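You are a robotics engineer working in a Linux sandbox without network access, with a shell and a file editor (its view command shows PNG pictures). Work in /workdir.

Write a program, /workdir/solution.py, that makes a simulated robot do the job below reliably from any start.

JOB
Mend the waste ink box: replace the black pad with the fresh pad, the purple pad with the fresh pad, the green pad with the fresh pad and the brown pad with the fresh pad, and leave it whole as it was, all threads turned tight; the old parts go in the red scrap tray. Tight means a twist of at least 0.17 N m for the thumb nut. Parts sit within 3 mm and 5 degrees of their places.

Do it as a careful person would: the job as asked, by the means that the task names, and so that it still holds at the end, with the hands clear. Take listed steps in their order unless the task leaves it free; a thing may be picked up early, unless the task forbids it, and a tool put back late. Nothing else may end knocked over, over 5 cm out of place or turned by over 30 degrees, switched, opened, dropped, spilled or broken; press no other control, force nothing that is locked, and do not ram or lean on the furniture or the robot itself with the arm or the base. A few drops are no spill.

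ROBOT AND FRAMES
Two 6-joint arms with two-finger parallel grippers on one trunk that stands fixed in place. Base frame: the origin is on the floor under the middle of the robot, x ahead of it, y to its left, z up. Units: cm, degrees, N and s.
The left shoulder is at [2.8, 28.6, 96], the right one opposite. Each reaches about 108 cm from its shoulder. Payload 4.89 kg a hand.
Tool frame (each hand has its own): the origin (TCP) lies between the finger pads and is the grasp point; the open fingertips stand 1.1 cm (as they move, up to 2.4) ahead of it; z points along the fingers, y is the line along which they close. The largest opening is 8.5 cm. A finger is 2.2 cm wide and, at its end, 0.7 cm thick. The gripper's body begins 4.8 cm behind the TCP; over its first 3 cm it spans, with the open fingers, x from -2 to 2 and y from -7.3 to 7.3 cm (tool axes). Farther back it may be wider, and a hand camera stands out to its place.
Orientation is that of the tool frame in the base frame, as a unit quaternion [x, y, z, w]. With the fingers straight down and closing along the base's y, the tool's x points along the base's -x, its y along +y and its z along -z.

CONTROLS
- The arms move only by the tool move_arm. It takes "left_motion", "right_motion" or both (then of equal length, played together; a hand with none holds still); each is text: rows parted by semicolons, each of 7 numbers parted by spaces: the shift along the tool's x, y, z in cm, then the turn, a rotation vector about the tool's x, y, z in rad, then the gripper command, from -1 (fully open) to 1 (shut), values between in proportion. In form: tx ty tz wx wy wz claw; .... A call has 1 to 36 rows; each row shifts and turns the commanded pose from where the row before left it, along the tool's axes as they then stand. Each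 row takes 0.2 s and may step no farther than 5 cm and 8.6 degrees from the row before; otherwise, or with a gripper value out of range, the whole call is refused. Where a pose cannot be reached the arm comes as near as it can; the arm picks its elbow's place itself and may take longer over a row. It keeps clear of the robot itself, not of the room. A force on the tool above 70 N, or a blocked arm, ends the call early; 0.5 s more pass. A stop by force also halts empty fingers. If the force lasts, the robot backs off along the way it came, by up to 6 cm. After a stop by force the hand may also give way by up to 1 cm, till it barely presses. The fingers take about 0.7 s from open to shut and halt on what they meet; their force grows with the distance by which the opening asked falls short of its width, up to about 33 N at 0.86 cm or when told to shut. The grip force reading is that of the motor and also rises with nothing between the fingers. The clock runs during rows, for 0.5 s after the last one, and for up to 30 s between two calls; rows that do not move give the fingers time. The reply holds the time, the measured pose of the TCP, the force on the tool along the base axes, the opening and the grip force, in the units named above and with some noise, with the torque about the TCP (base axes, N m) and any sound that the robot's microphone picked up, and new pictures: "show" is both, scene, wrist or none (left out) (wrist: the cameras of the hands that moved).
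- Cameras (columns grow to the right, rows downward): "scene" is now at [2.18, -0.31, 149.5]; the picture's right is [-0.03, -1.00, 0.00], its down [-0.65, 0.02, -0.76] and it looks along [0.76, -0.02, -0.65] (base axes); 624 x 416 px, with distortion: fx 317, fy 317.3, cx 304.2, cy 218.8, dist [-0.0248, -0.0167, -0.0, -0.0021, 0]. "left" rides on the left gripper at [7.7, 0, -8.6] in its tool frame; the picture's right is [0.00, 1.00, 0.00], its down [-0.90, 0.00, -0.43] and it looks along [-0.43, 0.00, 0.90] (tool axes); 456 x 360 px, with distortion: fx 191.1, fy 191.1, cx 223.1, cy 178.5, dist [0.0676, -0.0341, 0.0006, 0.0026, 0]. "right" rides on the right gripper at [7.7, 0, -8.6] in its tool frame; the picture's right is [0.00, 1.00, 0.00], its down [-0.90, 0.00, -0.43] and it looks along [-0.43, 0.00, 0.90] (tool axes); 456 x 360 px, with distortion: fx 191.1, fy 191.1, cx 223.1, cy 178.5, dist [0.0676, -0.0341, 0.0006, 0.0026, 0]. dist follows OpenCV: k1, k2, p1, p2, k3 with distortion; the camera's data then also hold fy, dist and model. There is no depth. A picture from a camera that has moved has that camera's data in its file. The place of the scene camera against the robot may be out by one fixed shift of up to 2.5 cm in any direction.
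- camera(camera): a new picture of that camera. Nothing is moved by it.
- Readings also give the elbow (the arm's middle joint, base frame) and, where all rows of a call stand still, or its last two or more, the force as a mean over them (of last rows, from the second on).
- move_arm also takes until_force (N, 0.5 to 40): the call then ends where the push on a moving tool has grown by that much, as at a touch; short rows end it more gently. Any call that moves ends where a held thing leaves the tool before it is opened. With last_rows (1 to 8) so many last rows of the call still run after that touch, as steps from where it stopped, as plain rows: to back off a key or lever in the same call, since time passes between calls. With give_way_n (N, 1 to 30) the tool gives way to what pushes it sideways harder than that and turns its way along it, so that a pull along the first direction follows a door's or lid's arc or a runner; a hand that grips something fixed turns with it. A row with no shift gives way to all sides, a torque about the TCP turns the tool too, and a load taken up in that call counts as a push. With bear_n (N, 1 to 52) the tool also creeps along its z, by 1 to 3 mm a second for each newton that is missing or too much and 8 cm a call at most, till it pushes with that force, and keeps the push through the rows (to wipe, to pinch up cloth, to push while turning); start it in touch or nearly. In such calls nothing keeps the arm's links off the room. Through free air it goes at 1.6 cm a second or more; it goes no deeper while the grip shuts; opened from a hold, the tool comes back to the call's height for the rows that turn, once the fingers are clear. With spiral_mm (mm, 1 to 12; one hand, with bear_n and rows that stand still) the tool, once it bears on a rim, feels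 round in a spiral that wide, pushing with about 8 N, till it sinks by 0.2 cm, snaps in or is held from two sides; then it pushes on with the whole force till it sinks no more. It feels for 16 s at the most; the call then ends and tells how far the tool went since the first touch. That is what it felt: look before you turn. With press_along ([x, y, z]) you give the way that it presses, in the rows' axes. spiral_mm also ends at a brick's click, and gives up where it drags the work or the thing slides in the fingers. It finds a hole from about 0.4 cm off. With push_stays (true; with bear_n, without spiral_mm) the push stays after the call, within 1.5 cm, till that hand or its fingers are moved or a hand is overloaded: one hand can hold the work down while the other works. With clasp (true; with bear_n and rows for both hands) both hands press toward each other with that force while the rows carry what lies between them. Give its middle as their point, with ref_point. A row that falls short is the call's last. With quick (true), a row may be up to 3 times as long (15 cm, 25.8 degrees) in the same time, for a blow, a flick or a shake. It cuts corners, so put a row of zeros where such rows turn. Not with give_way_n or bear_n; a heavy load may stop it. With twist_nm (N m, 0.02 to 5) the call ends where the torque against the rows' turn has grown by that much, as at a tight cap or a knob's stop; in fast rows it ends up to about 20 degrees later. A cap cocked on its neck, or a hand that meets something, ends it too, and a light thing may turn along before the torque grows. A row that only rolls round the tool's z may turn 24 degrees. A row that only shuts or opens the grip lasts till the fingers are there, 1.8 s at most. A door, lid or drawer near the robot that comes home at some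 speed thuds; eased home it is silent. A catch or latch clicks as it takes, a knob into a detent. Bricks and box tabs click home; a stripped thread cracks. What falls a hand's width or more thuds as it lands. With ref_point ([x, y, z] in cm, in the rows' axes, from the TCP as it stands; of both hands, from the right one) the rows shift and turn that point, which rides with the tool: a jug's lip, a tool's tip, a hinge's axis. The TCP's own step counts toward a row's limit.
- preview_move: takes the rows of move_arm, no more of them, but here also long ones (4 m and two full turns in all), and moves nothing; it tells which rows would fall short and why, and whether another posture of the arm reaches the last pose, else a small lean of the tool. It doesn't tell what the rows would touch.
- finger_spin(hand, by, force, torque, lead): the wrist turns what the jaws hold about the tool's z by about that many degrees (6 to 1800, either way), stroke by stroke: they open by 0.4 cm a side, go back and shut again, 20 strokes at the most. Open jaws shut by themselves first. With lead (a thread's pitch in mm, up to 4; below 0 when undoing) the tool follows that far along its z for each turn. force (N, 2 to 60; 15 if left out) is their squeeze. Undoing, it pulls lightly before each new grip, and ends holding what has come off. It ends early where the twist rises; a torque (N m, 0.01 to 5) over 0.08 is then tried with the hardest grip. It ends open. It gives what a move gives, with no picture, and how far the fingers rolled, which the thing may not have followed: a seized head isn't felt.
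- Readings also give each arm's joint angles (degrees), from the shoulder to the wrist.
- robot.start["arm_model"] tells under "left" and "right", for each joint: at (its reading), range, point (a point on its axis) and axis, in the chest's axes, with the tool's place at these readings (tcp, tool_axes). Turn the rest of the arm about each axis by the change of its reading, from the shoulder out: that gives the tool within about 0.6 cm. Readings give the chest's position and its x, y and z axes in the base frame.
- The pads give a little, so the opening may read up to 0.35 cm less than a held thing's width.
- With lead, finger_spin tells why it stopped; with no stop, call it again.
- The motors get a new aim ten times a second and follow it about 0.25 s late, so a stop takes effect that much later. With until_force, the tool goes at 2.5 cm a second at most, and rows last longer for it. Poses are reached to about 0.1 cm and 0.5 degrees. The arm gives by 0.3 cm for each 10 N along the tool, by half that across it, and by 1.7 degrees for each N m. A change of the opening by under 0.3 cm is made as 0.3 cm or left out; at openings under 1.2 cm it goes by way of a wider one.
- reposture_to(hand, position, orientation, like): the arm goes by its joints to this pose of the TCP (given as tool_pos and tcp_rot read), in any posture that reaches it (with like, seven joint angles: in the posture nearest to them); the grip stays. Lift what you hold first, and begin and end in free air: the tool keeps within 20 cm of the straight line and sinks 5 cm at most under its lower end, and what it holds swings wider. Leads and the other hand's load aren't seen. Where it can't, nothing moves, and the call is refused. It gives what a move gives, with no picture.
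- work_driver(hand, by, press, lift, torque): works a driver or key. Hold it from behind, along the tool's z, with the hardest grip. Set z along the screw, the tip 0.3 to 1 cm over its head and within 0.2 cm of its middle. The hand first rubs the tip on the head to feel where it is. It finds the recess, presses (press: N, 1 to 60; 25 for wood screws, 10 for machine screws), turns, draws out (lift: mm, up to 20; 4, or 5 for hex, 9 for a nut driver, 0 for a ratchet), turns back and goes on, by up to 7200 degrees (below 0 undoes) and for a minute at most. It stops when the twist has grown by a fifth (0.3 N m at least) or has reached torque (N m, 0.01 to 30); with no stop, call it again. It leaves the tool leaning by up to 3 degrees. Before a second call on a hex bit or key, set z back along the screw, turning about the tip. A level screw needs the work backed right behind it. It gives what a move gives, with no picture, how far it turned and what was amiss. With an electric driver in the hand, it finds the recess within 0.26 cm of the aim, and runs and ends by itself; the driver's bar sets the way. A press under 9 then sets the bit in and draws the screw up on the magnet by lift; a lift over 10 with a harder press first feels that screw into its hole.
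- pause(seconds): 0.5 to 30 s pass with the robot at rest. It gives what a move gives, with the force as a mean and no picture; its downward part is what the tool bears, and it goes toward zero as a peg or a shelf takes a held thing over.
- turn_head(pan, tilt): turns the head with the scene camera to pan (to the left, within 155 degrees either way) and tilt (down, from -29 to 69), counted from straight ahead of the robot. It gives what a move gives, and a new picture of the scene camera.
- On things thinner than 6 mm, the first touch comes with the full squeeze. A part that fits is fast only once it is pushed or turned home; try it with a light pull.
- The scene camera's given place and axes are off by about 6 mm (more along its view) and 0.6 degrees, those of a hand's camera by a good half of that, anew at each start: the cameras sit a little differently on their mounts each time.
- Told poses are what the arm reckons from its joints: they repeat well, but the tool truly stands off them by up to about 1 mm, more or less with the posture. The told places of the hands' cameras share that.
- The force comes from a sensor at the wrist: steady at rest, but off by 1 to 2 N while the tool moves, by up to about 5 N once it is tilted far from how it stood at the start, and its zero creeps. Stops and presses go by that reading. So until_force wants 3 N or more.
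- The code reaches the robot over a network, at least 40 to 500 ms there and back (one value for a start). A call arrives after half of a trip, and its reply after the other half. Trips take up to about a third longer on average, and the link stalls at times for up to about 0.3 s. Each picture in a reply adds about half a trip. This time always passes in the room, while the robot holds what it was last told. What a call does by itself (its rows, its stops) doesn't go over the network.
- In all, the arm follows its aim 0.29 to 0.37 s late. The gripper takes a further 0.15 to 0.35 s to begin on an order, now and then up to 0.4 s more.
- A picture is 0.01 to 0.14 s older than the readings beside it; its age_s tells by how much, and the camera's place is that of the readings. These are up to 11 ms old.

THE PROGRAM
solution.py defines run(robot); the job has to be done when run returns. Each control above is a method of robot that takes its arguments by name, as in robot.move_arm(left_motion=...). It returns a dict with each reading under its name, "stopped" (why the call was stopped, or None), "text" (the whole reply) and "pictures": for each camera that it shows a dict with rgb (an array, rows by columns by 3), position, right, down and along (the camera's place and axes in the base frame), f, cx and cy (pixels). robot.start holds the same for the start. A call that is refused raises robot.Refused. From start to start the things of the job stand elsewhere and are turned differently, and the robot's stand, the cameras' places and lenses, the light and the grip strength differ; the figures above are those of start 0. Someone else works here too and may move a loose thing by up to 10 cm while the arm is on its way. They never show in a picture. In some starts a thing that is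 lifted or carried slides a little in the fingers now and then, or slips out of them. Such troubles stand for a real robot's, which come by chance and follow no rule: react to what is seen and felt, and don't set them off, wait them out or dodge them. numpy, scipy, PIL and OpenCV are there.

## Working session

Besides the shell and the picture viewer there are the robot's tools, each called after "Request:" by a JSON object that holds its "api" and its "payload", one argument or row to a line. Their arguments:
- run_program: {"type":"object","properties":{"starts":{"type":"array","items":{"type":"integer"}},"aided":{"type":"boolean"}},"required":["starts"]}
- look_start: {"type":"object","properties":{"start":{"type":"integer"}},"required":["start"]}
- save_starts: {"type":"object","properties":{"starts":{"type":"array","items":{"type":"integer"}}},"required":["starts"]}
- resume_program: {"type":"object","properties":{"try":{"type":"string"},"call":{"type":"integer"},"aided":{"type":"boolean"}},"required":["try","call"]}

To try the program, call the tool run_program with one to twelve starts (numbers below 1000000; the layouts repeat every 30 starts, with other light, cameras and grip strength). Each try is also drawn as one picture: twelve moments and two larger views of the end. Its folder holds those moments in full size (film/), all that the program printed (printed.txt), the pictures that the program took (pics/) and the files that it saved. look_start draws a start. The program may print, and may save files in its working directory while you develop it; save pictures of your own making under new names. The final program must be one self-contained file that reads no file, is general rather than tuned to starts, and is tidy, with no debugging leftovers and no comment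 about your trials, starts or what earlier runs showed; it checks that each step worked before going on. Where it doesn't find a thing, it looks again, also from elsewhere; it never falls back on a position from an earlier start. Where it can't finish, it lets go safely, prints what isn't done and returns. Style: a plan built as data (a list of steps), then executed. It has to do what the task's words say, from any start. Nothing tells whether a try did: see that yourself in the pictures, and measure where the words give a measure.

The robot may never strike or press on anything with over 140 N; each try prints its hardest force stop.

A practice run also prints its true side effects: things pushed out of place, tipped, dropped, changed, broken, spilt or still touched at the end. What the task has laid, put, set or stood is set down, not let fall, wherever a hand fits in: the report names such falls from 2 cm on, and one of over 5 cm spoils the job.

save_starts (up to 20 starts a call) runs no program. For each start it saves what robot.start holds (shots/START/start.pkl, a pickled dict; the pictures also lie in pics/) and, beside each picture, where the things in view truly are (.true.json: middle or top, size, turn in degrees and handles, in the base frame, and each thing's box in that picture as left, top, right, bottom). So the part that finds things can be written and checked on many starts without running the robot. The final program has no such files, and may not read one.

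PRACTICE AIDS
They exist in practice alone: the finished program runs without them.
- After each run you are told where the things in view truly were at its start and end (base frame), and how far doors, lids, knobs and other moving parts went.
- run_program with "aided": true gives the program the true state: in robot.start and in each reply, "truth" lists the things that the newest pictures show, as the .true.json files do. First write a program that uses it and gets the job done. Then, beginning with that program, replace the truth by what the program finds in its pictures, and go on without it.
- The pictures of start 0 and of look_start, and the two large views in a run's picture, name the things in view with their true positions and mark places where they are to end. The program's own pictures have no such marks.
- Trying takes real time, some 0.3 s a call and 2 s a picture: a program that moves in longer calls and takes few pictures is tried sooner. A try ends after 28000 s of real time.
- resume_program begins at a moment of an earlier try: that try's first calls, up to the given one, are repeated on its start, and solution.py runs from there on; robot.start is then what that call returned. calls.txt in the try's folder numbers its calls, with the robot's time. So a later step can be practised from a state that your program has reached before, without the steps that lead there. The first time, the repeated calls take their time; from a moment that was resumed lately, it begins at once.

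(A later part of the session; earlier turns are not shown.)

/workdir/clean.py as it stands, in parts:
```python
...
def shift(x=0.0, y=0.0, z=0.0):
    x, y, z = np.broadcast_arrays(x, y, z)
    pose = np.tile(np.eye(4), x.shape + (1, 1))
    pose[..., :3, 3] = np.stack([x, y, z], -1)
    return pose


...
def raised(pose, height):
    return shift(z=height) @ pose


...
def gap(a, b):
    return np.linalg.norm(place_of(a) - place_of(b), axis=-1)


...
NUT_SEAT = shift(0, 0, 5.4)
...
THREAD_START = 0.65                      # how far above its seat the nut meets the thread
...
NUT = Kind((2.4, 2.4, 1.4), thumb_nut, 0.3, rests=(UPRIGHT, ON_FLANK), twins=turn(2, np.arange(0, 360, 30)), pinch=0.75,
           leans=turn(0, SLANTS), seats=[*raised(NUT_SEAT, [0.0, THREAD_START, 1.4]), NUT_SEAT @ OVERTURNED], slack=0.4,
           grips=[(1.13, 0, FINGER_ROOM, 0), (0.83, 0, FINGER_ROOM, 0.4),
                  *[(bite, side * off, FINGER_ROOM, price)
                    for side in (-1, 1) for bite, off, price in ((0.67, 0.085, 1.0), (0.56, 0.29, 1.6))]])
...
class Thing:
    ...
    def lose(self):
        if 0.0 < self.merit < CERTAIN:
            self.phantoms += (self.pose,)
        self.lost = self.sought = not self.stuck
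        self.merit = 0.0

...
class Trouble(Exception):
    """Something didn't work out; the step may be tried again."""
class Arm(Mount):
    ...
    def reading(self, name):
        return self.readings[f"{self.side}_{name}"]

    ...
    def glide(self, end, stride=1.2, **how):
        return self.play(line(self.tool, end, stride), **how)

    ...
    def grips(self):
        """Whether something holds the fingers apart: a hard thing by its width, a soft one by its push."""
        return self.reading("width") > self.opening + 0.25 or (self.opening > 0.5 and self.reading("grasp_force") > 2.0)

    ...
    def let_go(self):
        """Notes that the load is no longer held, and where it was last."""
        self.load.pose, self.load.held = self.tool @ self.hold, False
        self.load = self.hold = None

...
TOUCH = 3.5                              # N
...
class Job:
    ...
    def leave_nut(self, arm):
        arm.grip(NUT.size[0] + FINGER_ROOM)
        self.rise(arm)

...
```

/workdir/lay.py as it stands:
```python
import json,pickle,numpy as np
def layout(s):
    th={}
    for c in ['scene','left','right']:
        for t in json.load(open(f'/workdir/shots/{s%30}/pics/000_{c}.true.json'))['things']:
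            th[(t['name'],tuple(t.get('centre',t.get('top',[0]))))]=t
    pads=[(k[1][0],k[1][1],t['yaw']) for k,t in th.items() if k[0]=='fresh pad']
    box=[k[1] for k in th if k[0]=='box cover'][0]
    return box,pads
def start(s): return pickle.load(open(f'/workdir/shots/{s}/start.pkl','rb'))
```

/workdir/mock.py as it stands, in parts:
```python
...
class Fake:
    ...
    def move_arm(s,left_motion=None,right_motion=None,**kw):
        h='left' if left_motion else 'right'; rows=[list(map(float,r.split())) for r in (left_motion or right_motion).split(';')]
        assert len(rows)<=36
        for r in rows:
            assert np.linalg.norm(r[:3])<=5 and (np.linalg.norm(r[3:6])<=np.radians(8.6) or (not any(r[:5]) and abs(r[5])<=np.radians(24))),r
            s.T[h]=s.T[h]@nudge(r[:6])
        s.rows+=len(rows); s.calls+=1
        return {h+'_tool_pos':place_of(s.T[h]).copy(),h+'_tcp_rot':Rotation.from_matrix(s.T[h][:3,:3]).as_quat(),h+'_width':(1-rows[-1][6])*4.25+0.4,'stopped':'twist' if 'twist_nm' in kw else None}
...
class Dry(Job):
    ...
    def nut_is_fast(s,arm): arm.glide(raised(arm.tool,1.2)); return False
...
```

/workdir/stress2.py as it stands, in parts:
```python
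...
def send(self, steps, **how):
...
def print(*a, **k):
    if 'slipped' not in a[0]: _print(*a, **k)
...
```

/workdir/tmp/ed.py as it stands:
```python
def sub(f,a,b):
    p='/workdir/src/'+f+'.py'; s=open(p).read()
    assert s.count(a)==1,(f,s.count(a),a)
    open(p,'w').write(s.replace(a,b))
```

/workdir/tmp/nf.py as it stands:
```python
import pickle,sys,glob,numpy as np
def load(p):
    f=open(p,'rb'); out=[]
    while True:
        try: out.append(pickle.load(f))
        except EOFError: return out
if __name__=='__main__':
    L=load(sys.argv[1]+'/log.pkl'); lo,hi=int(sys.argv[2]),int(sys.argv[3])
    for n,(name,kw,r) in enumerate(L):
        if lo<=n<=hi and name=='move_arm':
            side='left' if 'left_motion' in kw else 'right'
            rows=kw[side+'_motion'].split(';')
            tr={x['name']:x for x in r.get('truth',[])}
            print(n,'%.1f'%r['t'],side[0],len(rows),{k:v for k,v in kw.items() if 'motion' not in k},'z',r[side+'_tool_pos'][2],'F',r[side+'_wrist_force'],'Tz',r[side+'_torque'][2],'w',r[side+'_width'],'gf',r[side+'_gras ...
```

```bash
cd /workdir && cat > solution.py <<'E'
def run(robot):
    def say(tag, r):
        tr = {x['name']: x for x in r.get('truth', [])}
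        print(tag, r['t'], r['right_tool_pos'], 'F', r['right_wrist_force'], 'T', r['right_torque'], 'w', r['right_width'], r['right_grasp_force'], (r.get('stopped') or '')[:60], [(k[:5], tr[k]['centre'][2]) for k in ('thumb nut', 'box cover') if k in tr])
    say('start', robot.start)
    claw = 1 - 2 * 1.95 / 8.5
    still = '0 0 0 0 0 0 %.4f' % claw
    say('still', robot.move_arm(right_motion=';'.join([still] * 3)))
    for i in range(8):
        say('up', robot.move_arm(right_motion=';'.join(['0 0 -0.2 0 0 0 %.4f' % claw] + [still] * 3)))
E
grep -n "^PITCH\|^THREAD_START\|^STUD_TOP\|PITCH =\|THREAD_START =\|CRADLE" src/*.py | cut -c1-220
```

```text
src/d_things.py:9:STUD_TOP = 6.1
src/d_things.py:14:PITCH = 0.1
src/d_things.py:15:THREAD_START = 0.65                      # how far above its seat the nut meets the thread
src/d_things.py:25:CRADLE = Block(shift(0, 0, 0.45), (8.8, 17.4, 0.9))
src/d_things.py:26:FITTINGS = [BOX, CRADLE, Block(shift(0, 0, STUD_TOP / 2), (0.5, 0.5, STUD_TOP), 0.1),            # the stud, and the board's lip
src/d_things.py:77:STRIPE_PITCH = 0.75
src/g_bench.py:106:        for block in sorted([BOX, CRADLE, *solids], key=lambda block: block.high[2]):
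```

Request:
{"api": "resume_program", "payload": {
  "try": "027_start101",
  "call": 51,
  "aided": true
}}

```text
start 101: the program ran to its end; ended at 163 s after 9 calls; force stops 0; side effects: wb base was pushed out of place; wb nut is still touched; picture: runs/029_start101/film.png
truly, at the start (base frame, cm): fresh pad middle [70.4, -5.8, 76.5], turned -61.0 degrees; fresh pad middle [77.3, 20.9, 76.5], turned 16.0 degrees; fresh pad middle [68.5, 20.5, 76.5], turned -151.0 degrees; fresh pad middle [86.4, 23.2, 76.5], turned -87.0 degrees; box cover middle [81.7, -3.0, 78.2], turned -90.0 degrees; thumb nut middle [81.7, -3.0, 80.0], turned -90.0 degrees; red scrap tray top [78.2, -24.0, 75.0], turned -90.0 degrees; scrap tray middle [78.2, -24.0, 76.0], turned -90.0 degrees; grey job board middle [78.2, -3.0, 74.7], turned -90.0 degrees; waste ink box middle [81.7, -3.0, 77.6], turned -90.0 degrees
truly, at the end (base frame, cm): fresh pad middle [70.4, -5.8, 76.5], turned -61.0 degrees; fresh pad middle [77.3, 20.9, 76.5], turned 16.0 degrees; fresh pad middle [68.5, 20.5, 76.5], turned -151.0 degrees; fresh pad middle [86.4, 23.2, 76.5], turned -87.0 degrees; box cover middle [81.7, -3.0, 80.3], turned -90.0 degrees; thumb nut middle [81.7, -3.0, 82.3], turned 30.0 degrees; red scrap tray top [78.2, -24.0, 75.0], turned -90.0 degrees; waste ink box middle [81.7, -3.0, 79.7], turned -90.0 degrees; grey job board middle [78.2, -3.0, 74.7], turned -90.0 degrees; waste ink box leaflet middle [96.5, -2.2, 87.2], turned -90.0 degrees; scrap tray middle [78.2, -24.0, 76.0], turned -90.0 degrees; funnel middle [97.5, -26.5, 76.9], turned -70.0 degrees; black ink bottle middle [111.5, -26.5, 80.1], turned -100.0 degrees; start key middle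 [111.3, 21.8, 85.8], slid to -0.0 (shut 0.0, open 0.1); feed key middle [112.5, 21.0, 86.6], slid to -0.0 (shut 0.0, open 0.1); stop key middle [111.3, 25.0, 85.8], slid to -0.0 (shut 0.0, open 0.1)
truly, parts that move: start key slides from 0 (shut) to 1 (open) mm: -0 at the start, -0 to -0 on the way, -0 at the end; feed key slides from 0 (shut) to 1 (open) mm: -0 at the start, -0 to -0 on the way, -0 at the end; stop key slides from 0 (shut) to 1 (open) mm: -0 at the start, -0 to -0 on the way, -0 at the end; control panel turns from 0 (shut) to 72 (open) degrees: 57 at the start, 57 to 57 on the way, 57 at the end
start 146.3 [81.79, -3.01, 82.58] F [0.2, -0.2, -4.9] T [0.03, 0.02, 0.0] w 2.4 29.2  [('thumb', 80.7), ('box c', 78.7)]
still 147.8 [81.79, -3.01, 82.57] F [0.4, -0.4, -5.1] T [0.06, 0.06, 0.0] w 2.4 29.0  [('thumb', 80.7), ('box c', 78.7)]
up 149.6 [81.79, -3.01, 82.78] F [0.7, -0.3, -5.6] T [0.05, 0.09, 0.0] w 2.4 28.9  [('thumb', 80.8), ('box c', 78.8)]
up 151.4 [81.8, -3.01, 82.98] F [-0.2, -0.7, -5.1] T [0.11, -0.05, 0.0] w 2.4 29.4  [('thumb', 81.0), ('box c', 79.1)]
up 153.2 [81.82, -3.0, 83.14] F [-0.2, -0.3, -5.5] T [0.05, -0.04, -0.01] w 2.4 29.1  [('thumb', 81.2), ('box c', 79.2)]
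up 155.1 [81.84, -3.0, 83.4] F [0.1, -0.5, -5.2] T [0.07, 0.02, -0.01] w 2.4 29.5  [('thumb', 81.4), ('box c', 79.5)]
up 157.0 [81.83, -3.01, 83.51] F [-0.4, -0.1, -5.6] T [0.04, -0.07, -0.01] w 2.4 28.9  [('thumb', 81.6), ('box c', 79.6)]
up 158.8 [81.85, -3.02, 83.73] F [-0.7, -0.3, -6.2] T [0.05, -0.09, -0.01] w 2.4 29.1  [('thumb', 81.8), ('box c', 79.8)]
up 160.7 [81.85, -3.02, 83.96] F [-0.5, -0.1, -5.6] T [0.03, -0.07, -0.01] w 2.4 29.3  [('thumb', 82.0), ('box c', 80.0)]
up 162.4 [81.77, -3.0, 84.18] F [-0.1, -0.5, -5.2] T [0.08, 0.0, -0.01] w 2.4 29.0  [('thumb', 82.3), ('box c', 80.3)]
```

```bash
cd /workdir && cp cand_027.py solution.py && ls -d runs/*/log.pkl | wc -l && cat > tmp/nf2.py <<'E'
import sys,glob,numpy as np,pickle
sys.path.insert(0,'tmp')
def load(p):
    f=open(p,'rb'); out=[]
    while True:
        try:
            n,kw,r=pickle.load(f); r={k:v for k,v in r.items() if k not in('pictures',)}; out.append((n,kw,r))
        except EOFError: return out
import os
allL={}
for p in sorted(glob.glob('runs/02*/log.pkl')+glob.glob('runs/01[6-9]*/log.pkl')):
    allL[p]=load(p)
pickle.dump(allL,open('tmp/all_logs.pkl','wb'))
print(len(allL))
E
python3 tmp/nf2.py && cat > tmp/nf3.py <<'E'
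import pickle,numpy as np,collections
A=pickle.load(open('tmp/all_logs.pkl','rb'))
cnt=collections.Counter(); opens=[]; free=[]; picks=[]
for p,L in A.items():
    n=0
    for i,(name,kw,r) in enumerate(L):
        if name!='move_arm': continue
        s='left' if 'left_motion' in kw else 'right'
        if kw.get('until_force')==5.0:
            n+=1; opens.append(L[i-3][2][s+'_wrist_force'][2])
            if not r['stopped']: free.append((r[s+'_wrist_force'][2],L[i+1][2][s+'_wrist_force'][2],L[i-3][2][s+'_wrist_force'][2]))
    cnt[n]+=1
    # picks: a one-row call that ends with grasp force, followed by a rising call
    last={}
    for i,(name,kw,r) in enumerate(L[:-1]):
        if name!='move_arm': continue
        s='left' if 'left_motion' in kw else 'right'
        if kw.get('show') and i+4<len(L):
            for j in (i+3,i+4):
                if j+1>=len(L) or L[j][0]!='move_arm' or s+'_motion' not in L[j][1]: continue
                g=L[j][2]; 
                if g[s+'_grasp_force']>2 and r[s+'_grasp_force']<1 and L[j-1][2][s+'_grasp_force']<1.5 and L[j+1][2][s+'_tool_pos'][2]>g[s+'_tool_pos'][2]+0.5:
                    picks.append((r[s+'_wrist_force'][2]-L[j+1][2][s+'_wrist_force'][2],g[s+'_width'],p,j)); break
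print('strokes',sorted(cnt.items()))
o=np.array(opens); print('open Fz',o.mean().round(2),o.std().round(2),o.min(),o.max())
f=np.array(free); print('free',f.mean(0).round(2),f.std(0).round(2),f.min(0),f.max(0), 'diff',(f[:,2]-f[:,0]).max())
d=np.array([x[0] for x in picks]); print('picks',len(d),d.mean().round(2),d.std().round(2),np.percentile(d,[0,1,50,99,100]).round(2))
print(sorted(picks)[-8:])
E
python3 tmp/nf3.py
```

```text
89
51
strokes [(8, 50), (9, 1)]
open Fz 0.03 0.44 -1.7 1.5
free [-0.66 -0.65 -0.05] [0.45 0.45 0.38] [-1.7 -1.8 -1.1] [0.9 0.9 0.8] diff 1.6
picks 704 0.64 0.5 [-0.8 -0.6  0.6  1.8  4.1]
[(1.8, 5.81, 'runs/021_start51/log.pkl', 219), (1.9, 5.8, 'runs/024_start71/log.pkl', 163), (1.9000000000000001, 2.11, 'runs/024_start69/log.pkl', 162), (2.1, 2.27, 'runs/020_start44/log.pkl', 148), (2.1, 5.81, 'runs/024_start69/log.pkl', 219), (2.2, 2.44, 'runs/024_start71/log.pkl', 303), (2.4, 2.37, 'runs/019_start32/log.pkl', 249), (4.1000000000000005, 2.44, 'runs/021_start52/log.pkl', 270)]
```

```bash
cd /workdir && python3 tmp/nf.py runs/021_start52 262 276 | cut -c1-220; python3 tmp/nf.py runs/019_start32 244 252 | cut -c1-220;  python3 tmp/nf.py runs/024_start71 298 306 | cut -c1-220; sed -n 1,75p src/d_things.py
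```

```text
262 592.6 l 14 {} z 95.77 F [-0.9, 0.2, 0.9] Tz -0.01 w 8.51 gf 0.1  [('thumb', 80.5), ('box c', 78.2)]
263 593.4 l 1 {'show': 'wrist'} z 95.8 F [-0.5, 0.4, 0.9] Tz 0.0 w 8.51 gf 0.0  [('thumb', 80.5), ('box c', 78.2)]
264 597.3 l 8 {} z 95.77 F [-1.1, 0.3, 0.3] Tz -0.01 w 8.51 gf 0.0  [('thumb', 80.5), ('box c', 78.2)]
265 598.1 l 1 {'show': 'wrist'} z 95.77 F [-1.0, 0.4, 0.6] Tz -0.02 w 8.51 gf 0.0  [('thumb', 80.5), ('box c', 78.2)]
266 603.8 l 9 {} z 83.61 F [-1.3, 0.7, 4.5] Tz -0.06 w 8.51 gf 0.1  [('thumb', 80.5), ('box c', 78.2)]
267 605.2 l 1 {'show': 'wrist'} z 83.57 F [-1.0, 0.3, 4.4] Tz -0.04 w 3.85 gf 0.2  [('thumb', 80.5), ('box c', 78.2)]
268 606.2 l 1 {} z 83.58 F [-0.6, 0.1, 4.3] Tz 0.0 w 3.85 gf 0.0  [('thumb', 80.5), ('box c', 78.2)]
269 607.9 l 5 {'until_force': 3.5} z 81.86 F [-0.7, 0.3, 4.1] Tz -0.03 w 3.85 gf 0.0  [('thumb', 80.5), ('box c', 78.2)]
270 610.0 l 1 {} z 81.86 F [-0.9, 0.2, 4.4] Tz 0.0 w 2.44 gf 33.9  [('thumb', 80.5), ('box c', 78.2)]
271 614.5 l 19 {} z 82.99 F [1.8, 1.1, 0.3] Tz 0.12 w 2.44 gf 34.0  [('thumb', 81.4), ('box c', 78.2)]
272 615.4 l 1 {'show': 'wrist'} z 83.01 F [1.6, 0.8, 0.4] Tz 0.1 w 2.44 gf 33.8  [('thumb', 81.4), ('box c', 78.2)]
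273 616.8 l 1 {} z 83.02 F [1.4, 0.5, 0.0] Tz 0.08 w 2.44 gf 33.4  [('thumb', 81.4), ('box c', 78.2)]
274 621.4 l 20 {'until_force': 3.5} z 77.06 F [1.4, 0.6, 1.5] Tz 0.1 w 2.44 gf 33.5 stopped in row 20 (left hand): the force on the tool changed by as muc [('thumb', 75.5), ('box c', 78.2)]
275 622.7 l 1 {} z 77.05 F [1.6, 0.8, 1.3] Tz 0.12 w 3.85 gf 0.1  [('thumb', 75.3), ('box c', 78.2)]
276 625.4 l 10 {} z 84.4 F [1.5, 0.9, 0.0] Tz 0.08 w 3.85 gf 0.0  [('thumb', 75.3), ('box c', 78.2)]
244 653.7 l 1 {'show': 'wrist'} z 83.77 F [0.9, -1.8, -0.6] Tz -0.02 w 7.23 gf 0.1  [('thumb', 75.3), ('box c', 78.2)]
245 658.5 l 17 {} z 83.62 F [-0.2, -0.4, -0.6] Tz 0.02 w 7.23 gf 0.1  [('thumb', 75.3), ('box c', 78.2)]
246 660.1 l 1 {'show': 'wrist'} z 83.64 F [0.0, -0.3, 0.4] Tz 0.03 w 3.84 gf 0.0  [('thumb', 75.3), ('box c', 78.2)]
247 662.5 l 1 {} z 83.65 F [-0.5, -0.4, -0.2] Tz 0.02 w 3.84 gf 0.0  [('thumb', 75.3), ('box c', 78.2)]
248 666.2 l 14 {'until_force': 3.5} z 77.23 F [0.7, -0.9, -0.3] Tz 0.02 w 3.84 gf 0.1  [('thumb', 75.3), ('box c', 78.2)]
249 667.7 l 1 {} z 77.24 F [0.5, -1.0, -0.5] Tz 0.03 w 2.37 gf 25.4  [('thumb', 75.3), ('box c', 78.2)]
250 669.9 l 6 {} z 81.94 F [0.1, -0.9, -2.0] Tz 0.02 w 2.37 gf 25.1  [('thumb', 80.0), ('box c', 78.2)]
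251 672.3 l 7 {} z 84.6 F [0.2, -1.7, -0.8] Tz 0.01 w 2.37 gf 25.1  [('thumb', 82.7), ('box c', 78.2)]
252 673.4 l 1 {'show': 'wrist'} z 84.62 F [0.5, -1.2, -0.8] Tz 0.01 w 2.37 gf 24.8  [('thumb', 82.7), ('box c', 78.2)]
298 714.4 r 1 {'show': 'wrist'} z 84.75 F [-0.1, 1.1, 0.6] Tz 0.01 w 8.52 gf 0.0  [('thumb', 76.2), ('box c', 78.2)]
299 720.0 r 3 {} z 83.99 F [0.2, 0.2, 0.8] Tz 0.0 w 8.52 gf 0.0  [('thumb', 76.2), ('box c', 78.2)]
300 721.8 r 1 {'show': 'wrist'} z 83.97 F [0.2, 0.3, 1.0] Tz 0.0 w 3.8 gf 0.1  [('thumb', 76.2), ('box c', 78.2)]
301 723.9 r 1 {} z 83.95 F [0.2, 0.3, 0.8] Tz -0.02 w 3.8 gf 0.0  [('thumb', 76.2), ('box c', 78.2)]
302 727.0 r 12 {'until_force': 3.5} z 78.71 F [-0.1, 0.4, 0.6] Tz 0.0 w 3.8 gf 0.1  [('thumb', 76.2), ('box c', 78.2)]
303 728.5 r 1 {} z 78.71 F [-0.2, 0.1, 0.7] Tz 0.0 w 2.44 gf 29.8  [('thumb', 76.2), ('box c', 78.2)]
304 730.2 r 5 {} z 82.68 F [0.0, 0.5, -1.2] Tz -0.03 w 2.44 gf 29.7  [('thumb', 80.2), ('box c', 78.2)]
305 733.0 r 10 {} z 85.24 F [0.5, -0.2, -0.2] Tz -0.01 w 2.44 gf 29.3  [('thumb', 82.6), ('box c', 78.2)]
306 733.9 r 1 {'show': 'wrist'} z 85.22 F [0.5, -0.1, -0.1] Tz 0.0 w 2.44 gf 29.8  [('thumb', 82.6), ('box c', 78.2)]

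# ------------------------------------------------------------------- the kit
# Work is done in the box's frame: its origin lies on the board under the stud, x points away from
# the robot and y along the box.

BENCH_HEIGHT = 74.6                      # a first guess for the board's face; it is measured by touch
BOARD_LOW, BOARD_HIGH = np.array([-15.5, -30.5]), np.array([8.5, 30.5])
RIM_HEIGHT = 2.6
STUD_TOP = 6.1
TRAY_FLOOR = 0.4
BAYS = shift(0, [-5.35, -2.2, 2.2, 5.35], 2.3)
COVER_SEAT = shift(0, 0, 3.65)
NUT_SEAT = shift(0, 0, 5.4)
PITCH = 0.1
THREAD_START = 0.65                      # how far above its seat the nut meets the thread
UPRIGHT, OVERTURNED, ON_FLANK, ON_END = np.eye(4), turn(0, 180), turn(0, 90), turn(1, 90)
HALF_TURNS = np.array([UPRIGHT, turn(2, 180), OVERTURNED, turn(1, 180)])
SIDEWAYS = np.concatenate([turn(0, [90, 270]), turn(1, [90, 270])])
LIES = np.array([UPRIGHT, OVERTURNED, *SIDEWAYS])

BOARD = Block(shift(0, 0, -5), (200, 200, 10), 0.1)
BACKDROP = [Block(shift(9.2, 0, 0) @ turn(1, 15.6) @ shift(10, 0, 0), (20, 200, 200), 0.8),     # the leaning leaflet
            Block(shift(23, -60, 0), (20, 82, 80), 0.5), Block(shift(23, 63, 0), (20, 82, 80), 0.5)]
BOX = Block(shift(0, 0, RIM_HEIGHT / 2), (5.8, 14, RIM_HEIGHT))
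CRADLE = Block(shift(0, 0, 0.45), (8.8, 17.4, 0.9))
FITTINGS = [BOX, CRADLE, Block(shift(0, 0, STUD_TOP / 2), (0.5, 0.5, STUD_TOP), 0.1),            # the stud, and the board's lip
            *[Block(shift(x, 0, 0.45), (0.5, 62, 0.9)) for x in (BOARD_LOW[0] - 0.25, BOARD_HIGH[0] + 0.25)],
            *[Block(shift(-3.5, y, 0.45), (25, 0.5, 0.9)) for y in (BOARD_LOW[1] - 0.25, BOARD_HIGH[1] + 0.25)]]


def board_points(spacing):
    return np.stack(grid(*[np.arange(low, high, spacing) for low, high in zip(BOARD_LOW, BOARD_HIGH)], [0.0]), -1)


class Kind:
    """A sort of thing, with its size and looks.

    rests, leans, seats: how it can lie flat, how propped against something, and where in the box.
    twins: the turns that leave it the same.
    grips: how far down its sides the fingers reach, how far off its middle as a share of its length,
        how much wider than it they open, and a price.
    pinch: to what share of its width the fingers are told to shut.
    slack: how far above a seat the hand may be stopped though the thing is in it, having slid in the fingers."""

    def __init__(self, size, shape, spacing, rests=(UPRIGHT,), leans=(), seats=(), twins=(UPRIGHT,),
                 grips=(), pinch=0.9, slack=0.0):
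        self.size, self.rests, self.leans, self.seats, self.twins = np.array(size), rests, leans, seats, np.array(twins)
        self.grips, self.pinch, self.slack = np.array(grips), pinch, slack
        self.fine, self.coarse = shape(size, spacing), shape(size, 2.5 * spacing)
        self.skin, self.corners = (skin(-self.size / 2, self.size / 2, step) for step in (0.85, 99))

    def height(self, pose):
        return np.abs(pose[..., 2, :3]) @ self.size

    def gripped(self, width):
        """About how wide the fingers stand once they hold it."""
        return width * (1 + self.pinch) / 2


FINGER_ROOM = 1.4                        # how much wider than a thing the fingers open as a rule
SLANTS = np.arange(15.0, 76.0, 15.0)
PAD = Kind((5.0, 2.5, 3.8), cuboid, 0.35, rests=(UPRIGHT, ON_FLANK, ON_END), twins=HALF_TURNS, pinch=0.6, slack=1.4,
           leans=[*turn(0, SLANTS), *turn(1, SLANTS), *turn(0, SLANTS) @ ON_END], seats=BAYS,
           grips=[(2.1, 0, FINGER_ROOM, 0), (1.35, 0, FINGER_ROOM, 0.375)])
COVER = Kind((5.8, 14.0, 2.1), lambda size, spacing: cuboid(size, spacing, 0.5, hole=0.36), 0.5, slack=0.9,
             leans=[*turn(0, [8, 16, 24]), *turn(1, [10, 20, 30, 40])], seats=[COVER_SEAT],
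             grips=[(1.7, 0, FINGER_ROOM, 0),
                    *[(bite, off, spare, price + 4 * abs(off))
                      for off in (0, -0.3, 0.3) for bite, spare, price in ((1.0, FINGER_ROOM, 3), (0.55, 0.6, 6))]])
NUT = Kind((2.4, 2.4, 1.4), thumb_nut, 0.3, rests=(UPRIGHT, ON_FLANK), twins=turn(2, np.arange(0, 360, 30)), pinch=0.75,
           leans=turn(0, SLANTS), seats=[*raised(NUT_SEAT, [0.0, THREAD_START, 1.4]), NUT_SEAT @ OVERTURNED], slack=0.4,
           grips=[(1.13, 0, FINGER_ROOM, 0), (0.83, 0, FINGER_ROOM, 0.4),
                  *[(bite, side * off, FINGER_ROOM, price)
                    for side in (-1, 1) for bite, off, price in ((0.67, 0.085, 1.0), (0.56, 0.29, 1.6))]])
TRAY = Kind((19.0, 15.0, 2.8), cuboid, 1.0)
```

```bash
cd /workdir && python3 - <<'E'
import pickle
A=pickle.load(open('tmp/all_logs.pkl','rb'))
L=A['runs/028_start101/log.pkl']
print([k for k in L[85][2] if 'left' not in k]); print(L[85][2]['text'][:900])
for i,(n,kw,r) in enumerate(L):
    if n=='move_arm' and 'mean' in r['text']: print(i,r['text'][:900]); break
E
cat tmp/ed.py; sed -n 75,260p src/d_things.py | grep -n "class Thing" -A48
```

```text
['stopped', 'text', 't', 'right_tool_pos', 'right_tcp_rot', 'right_wrist_force', 'right_mean force', 'right_torque', 'right_width', 'right_grasp_force', 'right_joint angles', 'right_elbow', "right joints allow a turn about the tool's z of", 'chest position', 'chest axes', 'head pan, tilt', 'truth']
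t: 219.8
left_tool_pos: [50.01, 41.92, 105.07]
left_tcp_rot: [0.0, 1.0, 0.002, 0.0]
left_wrist_force: [-0.5, -0.2, 0.5]
left_mean force: [-0.57, -0.29, 0.27]
left_torque: [0.02, -0.07, 0.0]
left_width: 8.52
left_grasp_force: 0.1
left_joint angles: [-17.5, -8.5, 0.0, 111.4, 103.0, 90.2, -17.5]
left_elbow: [0.21, 39.41, 138.0]
right_tool_pos: [81.84, -14.3, 84.79]
right_tcp_rot: [-0.704, 0.71, -0.002, 0.001]
right_wrist_force: [-0.1, 0.1, -0.1]
right_mean force: [-0.28, 0.02, -0.06]
right_torque: [0.0, -0.01, 0.01]
right_width: 2.44
right_grasp_force: 35.1
right_joint angles: [10.5, 50.7, 0.0, 60.2, 111.1, 90.1, -79.0]
right_elbow: [38.2, -35.3, 122.89]
right joints allow a turn about the tool's z of: [250.0, -90.0]
chest position: [0.01, 0.0, 96.0]
chest axes: [[1.0, 0.0, 0.0], [0.0, 1.0, 0.0], [0.0, 0.0, 1.0]]
head pan, tilt: [-6.5, 44.6]
5 t: 11.3
left_tool_pos: [50.01, 41.99, 104.99]
left_tcp_rot: [0.0, 1.0, 0.0, 0.0]
left_wrist_force: [-0.1, 0.0, 0.6]
left_mean force: [-0.21, 0.01, 0.48]
left_torque: [0.01, -0.02, 0.0]
left_width: 8.52
left_grasp_force: 0.0
left_joint angles: [-17.7, -8.5, 0.0, 111.5, 103.0, 90.0, -17.7]
left_elbow: [0.31, 39.4, 137.99]
right_tool_pos: [78.48, -3.06, 95.51]
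right_tcp_rot: [0.002, 0.998, 0.031, 0.057]
right_wrist_force: [0.5, -1.3, -0.3]
right_mean force: [0.37, -1.33, -0.83]
right_torque: [0.18, 0.06, 0.06]
right_width: 8.52
right_grasp_force: 0.1
right_joint angles: [18.5, 44.4, 0.0, 57.5, 109.2, 88.7, 18.8]
right_elbow: [34.01, -31.9, 126.32]
right joints allow a turn about the tool's z of: [150.0, -190.0]
chest position: [0.01, 0.0, 96.0]
chest axes: [[1.0, 0.0, 0.0], [0.0, 1.0, 0.0], [0.0, 0.0, 1.0]]
head pan, tilt: [-6.5, 44.6]
def sub(f,a,b):
    p='/workdir/src/'+f+'.py'; s=open(p).read()
    assert s.count(a)==1,(f,s.count(a),a)
    open(p,'w').write(s.replace(a,b))
21:class Thing:
22-    name: str
23-    kind: Kind
24-    colour: str
25-    pose: np.ndarray = None              # where it was last known to be
26-    lost: bool = True
27-    sought: bool = False                 # lost lately or seen in doubt, and not yet looked for everywhere
28-    merit: float = 0.0                   # of its last sighting
29-    held: bool = False
30-    stuck: bool = False                  # known to lie where only a hand can get it out, whatever pictures suggest
31-    phantoms: tuple = ()                 # poses in which it was seen in doubt and then missed
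32-    misses: tuple = ()                   # tool poses in which gripping it has failed since it was last held
33-
34-    def lose(self):
35-        if 0.0 < self.merit < CERTAIN:
36-            self.phantoms += (self.pose,)
37-        self.lost = self.sought = not self.stuck
38-        self.merit = 0.0
39-
40-    def find(self, pose, merit=1.0):
41-        """Takes a sighting over, with its ends the way round that they last were; or the seat, if the thing is in one."""
42-        if self.pose is not None and pose[:3, 1] @ self.pose[:3, 1] < 0:
43-            pose = pose @ turn(2, 180)
44-        self.sought = (self.lost or self.sought) and merit < CERTAIN
45-        self.pose, self.lost, self.merit = pose, False, merit
46-        for seat in filter(self.sits, self.kind.seats):
47-            self.pose, self.sought = seat @ self.kind.twins[angle_between(pose, seat @ self.kind.twins).argmin()], False
48-
49-    def in_box(self):
50-        return not self.lost and not self.held and (np.abs(place_of(self.pose)[:2]) < (2.0, 6.5)).all()
51-
52-    def sits(self, seat):
53-        """Whether the thing is in the seat; the walls of a seat leave less play than a picture does."""
54-        return (not self.lost and not self.held and gap(self.pose, seat) < 0.4
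55-                and angle_between(self.pose, seat @ self.kind.twins).min() < 5.0)
56-
57-    def underside(self):
58-        return self.pose[2, 3] - self.kind.height(self.pose) / 2
59-
60-    def leans(self):
61-        return np.abs(self.pose[2, :3]).max() < 0.98
62-
63-    def lie(self):
64-        """The turn that has the same side up as the thing."""
65-        return LIES[(LIES[:, 2, :3] @ self.pose[2, :3]).argmax()]
66-
67-    def blocks(self):
68-        if self.kind is not TRAY:
69-            return [Block(self.pose, self.kind.size, 0.1 if self.in_box() else 0.3)]
```

```bash
cd /workdir && cat tmp/ed.py - > tmp/e58.py <<'E'
sub('f_arm','''        self.parked = False
        model''','''        self.tare = 0.0                  # the upward force that was last read with nothing between the fingers
        self.parked = False
        model''')
sub('f_arm','''        if self.load and not self.grips():
            thing = self.load
            self.let_go()
            thing.lose()
            raise Trouble(f"the {thing.name} slipped out of the fingers")
        return reply
''','''        if not self.grips():
            self.tare, thing = self.reading("wrist_force")[2], self.load
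            if thing:
                self.let_go()
                thing.lose()
                raise Trouble(f"the {thing.name} slipped out of the fingers")
        return reply
''')
sub('f_arm','''    def take(self, thing, hold):''','''    def weigh(self):
        """How many newtons hang on the fingers."""
        self.send(np.zeros((3, 6)))
        return self.tare - self.reading("mean force")[2]

    def take(self, thing, hold):''')
sub('h_job','''TOUCH = 3.5                              # N
''','''TOUCH = 3.5                              # N
HEAVY = 2.8                              # N; far more than the nut weighs, and about half as much as the box
''')
sub('h_job','''        """Pulls lightly at the gripped nut."""
        return bool(arm.glide(raised(arm.tool, 0.6), 0.1, until_force=5.0))
''','''        """Lifts the gripped nut a little. If it resists, or the loose box hangs on it, goes back down and tells True."""
        start = arm.tool
        fast = bool(arm.glide(raised(start, 0.6), 0.1, until_force=TOUCH)) or arm.weigh() > HEAVY
        if fast:
            arm.glide(start, 0.2)
        return fast
''')
sub('h_job','''            if not self.nut_is_fast(arm):
                break''','''            if rise > 0.8 * THREAD_START and not self.nut_is_fast(arm):
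                break''')
sub('h_job','''        arm.take(thing, shift(*offset * (1, 0, 1)) @ move.hold)
''','''        if thing.kind is NUT and gap(thing.pose, NUT_SEAT) < 2.0 and self.nut_is_fast(arm):
            thing.pose, thing.stuck, self.threaded = NUT_SEAT, False, True
            self.leave_nut(arm)
            raise Trouble("the nut is still on its thread")
        arm.take(thing, shift(*offset * (1, 0, 1)) @ move.hold)
''')
E
python3 tmp/e58.py && python3 build.py && grep -n "wrist_force\|mean force\|until_force" mock.py mock2.py mock3.py stress.py stress2.py | cut -c1-200
```

```text
(no output)
```

```bash
cd /workdir && cat mock.py | head -80; cat stress.py | head -60
```

```text
# kinematic dry run of the planner: no physics, no pictures
import sys,time
from clean import *
import clean
from lay import *
class Fake:
    class Refused(Exception): pass
    def __init__(s,st):
        s.start=dict(st); s.rows=0; s.calls=0
        s.T={}
        for h in ('left','right'):
            T=shift(*st[h+'_tool_pos']); T[:3,:3]=Rotation.from_quat(st[h+'_tcp_rot']).as_matrix(); s.T[h]=T
    def move_arm(s,left_motion=None,right_motion=None,**kw):
        h='left' if left_motion else 'right'; rows=[list(map(float,r.split())) for r in (left_motion or right_motion).split(';')]
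        assert len(rows)<=36
        for r in rows:
            assert np.linalg.norm(r[:3])<=5 and (np.linalg.norm(r[3:6])<=np.radians(8.6) or (not any(r[:5]) and abs(r[5])<=np.radians(24))),r
            s.T[h]=s.T[h]@nudge(r[:6])
        s.rows+=len(rows); s.calls+=1
        return {h+'_tool_pos':place_of(s.T[h]).copy(),h+'_tcp_rot':Rotation.from_matrix(s.T[h][:3,:3]).as_quat(),h+'_width':(1-rows[-1][6])*4.25+0.4,'stopped':'twist' if 'twist_nm' in kw else None}
Job.look=lambda j,s: s.send(np.zeros((1,6))) and None
clean.review=lambda *a: False
clean.regauge=lambda *a: False
clean.judge=lambda *a: (1.0,a[3])
class Dry(Job):
    def feel_nut(s,arm,doubt): Job.go(s,arm,tool_pose((0,0,10))); return 0.6
    def tighten(s,arm): s.grip_nut(arm,0,s.stroke_middle(arm)+60,1.5); arm.swing(-120); arm.grip(3.8); s.rise(arm); return .3
    def lower(s,arm,end,slow=0,beyond=0): return Job.lower(s,arm,end,slow,0)
    def nut_is_fast(s,arm): arm.glide(raised(arm.tool,1.2)); return False
    def put(s,move):
        Job.put(s,move)
        end=move.place@inverse(move.hold)
        s.log.append('%s%s%s(%.0f,%.0f)%.0f'%(move.arm.side[0].upper(),'*' if 'preparations' in move.goal.__qualname__ else ':',move.thing.colour[:3],*place_of(move.place)[:2],np.degrees(np.arccos(-end[2,2]))))
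def dry(n,rng=None,verbose=False):
    b,pads=layout(n); rb=Fake(start(n)); j=Dry(rb); j.log=[]
    for a in j.arms: j.park(a); a.frame=shift(b[0],b[1],74.6)
    j.arms.sort(key=lambda arm: -arm.posture(tool_pose((0, 0, 10)))[0]); j.located=True
    for a in j.arms:
        j.look_at((-2.0, 0.0, 0.0), 21.5, arms=[a]); [j.look_at((0.0, 0.0, RIM_HEIGHT), 9.0, yaw, [a]) for yaw in (-80.0, 0.0, 80.0)]; j.gauged.append(a)
    for (da,dy,h) in SEARCH_VARIANTS:
        for along,yaw in LOOKOUTS: j.look_at((-2.0, np.clip(along+da,-24,24), 0.0), h, yaw+dy)
        for along in range(-24,25,8): j.look_at((-2.0, along, 0.0), 14.0, dy)
    rb.rows=rb.calls=0
    B=j.bench
    B.tray.pose,B.tray.lost=shift(-3.5,-21,1.4),False
    for t,(x,y,w) in zip(B.fresh,pads): t.pose,t.lost=shift(x-b[0],y-b[1],1.9)@turn(2,w+90),False
    order=[3,2,1,0]
    if rng is not None:
        order=rng.permutation(4)
        for t in rng.choice(B.fresh,2):
            for _ in range(100):
                rest=PAD.rests[rng.choice([0,0,1,2])]
                p=shift(*(place_of(t.pose)[:2]+rng.uniform(-8,8,2)),PAD.height(rest)/2)@turn(2,rng.uniform(0,360))@rest
                if (place_of(p)[:2]>BOARD_LOW+1).all() and (place_of(p)[:2]<BOARD_HIGH-1).all() and room(carry(p,PAD.skin)[None],B.blocks(t)[1:])[0]>0.5: t.pose=p; break
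    def tell(s):
        for c,i in zip(OLD_COLOURS,order): B.bays[c]=BAYS[i]; B.old[c]=Thing(c+' pad',PAD,c,BAYS[i],lost=False,stuck=True)
    t0=time.time()
    for step in PLAN[4:]:
        act=tell if step.action is Job.tell_pads_apart else step.action
        try: act(j,*step.about)
        except Trouble as e: j.log.append('FAIL %s: %s'%(step.aim,e)); break
        if not step.check(j,*step.about) and 'screw' not in step.aim: j.log.append('CHECK '+step.aim); break
    print(n,np.round(b[:2]).astype(int),'%.0fs cpu %.0fs sim'%(time.time()-t0,rb.rows*.2+rb.calls*.8),' '.join(j.log),flush=True)
    return j
if __name__=='__main__':
    for n in eval(sys.argv[1]): dry(n,np.random.default_rng(int(sys.argv[2])*100+n) if len(sys.argv)>2 else None)
# practice only: lets loads fall on the way, and turns the nut over, to try the recovery
import zlib
CHANCE, FLIP = {'blue': 0.6, 'yellow': 0.5}, 0.4
_init, _take, _send, _off = Job.__init__, Arm.take, Arm.send, Job.take_nut_off
S = {}
def init(self, robot):
    _init(self, robot)
    S['rng'] = np.random.default_rng(zlib.crc32(np.array(robot.start['pictures']['scene']['position']).tobytes()))
    S['flip'], S['fuse'], S['calm'] = S['rng'].random() < FLIP, None, False
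def take(self, thing, hold):
    _take(self, thing, hold)
    S['fuse'] = int(S['rng'].integers(3, 24)) if not S['calm'] and S['rng'].random() < CHANCE.get(thing.colour, 0.1) else None
def send(self, steps, **how):
    if self.load and S['fuse'] is not None and not how and len(steps) > 1:
        if S['fuse'] < len(steps):
            k, S['fuse'] = max(S['fuse'], 1), None
            _send(self, steps[:k])
            claw = 1 - 2 * min(self.reading('width') + 0.9, 8.5) / WIDEST
            print('[drop %s %s @%d]' % (self.load.colour, np.round(place_of(self.tool @ self.hold)).astype(int).tolist(), self.robot.n), end=' ')
            self.robot.move_arm(**{f'{self.side}_motion': ';'.join(['0 0 0 0 0 0 %.4f' % claw] * 3)})
            return _send(self, np.zeros((1, 6)))
        S['fuse'] -= len(steps)
    return _send(self, steps, **how)
def off(self):
    _off(self)
    if S['flip']:
        S['flip'], S['calm'] = False, True
        nut = self.bench.nut
        try:
            for rests in (SIDEWAYS, [OVERTURNED]):
                self.bring([nut], lambda it: self.bench.stopover(it, rests, it.pose))
            self.bring([nut], self.bench.aside)
            print('[flipped @%d]' % self.robot.n, end=' ')
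            nut.pose = nut.pose @ OVERTURNED
        finally:
            S['calm'] = False
Job.__init__, Arm.take, Arm.send = init, take, send
Job.take_nut_off = off
PLAN[4] = PLAN[4]._replace(action=off)
```

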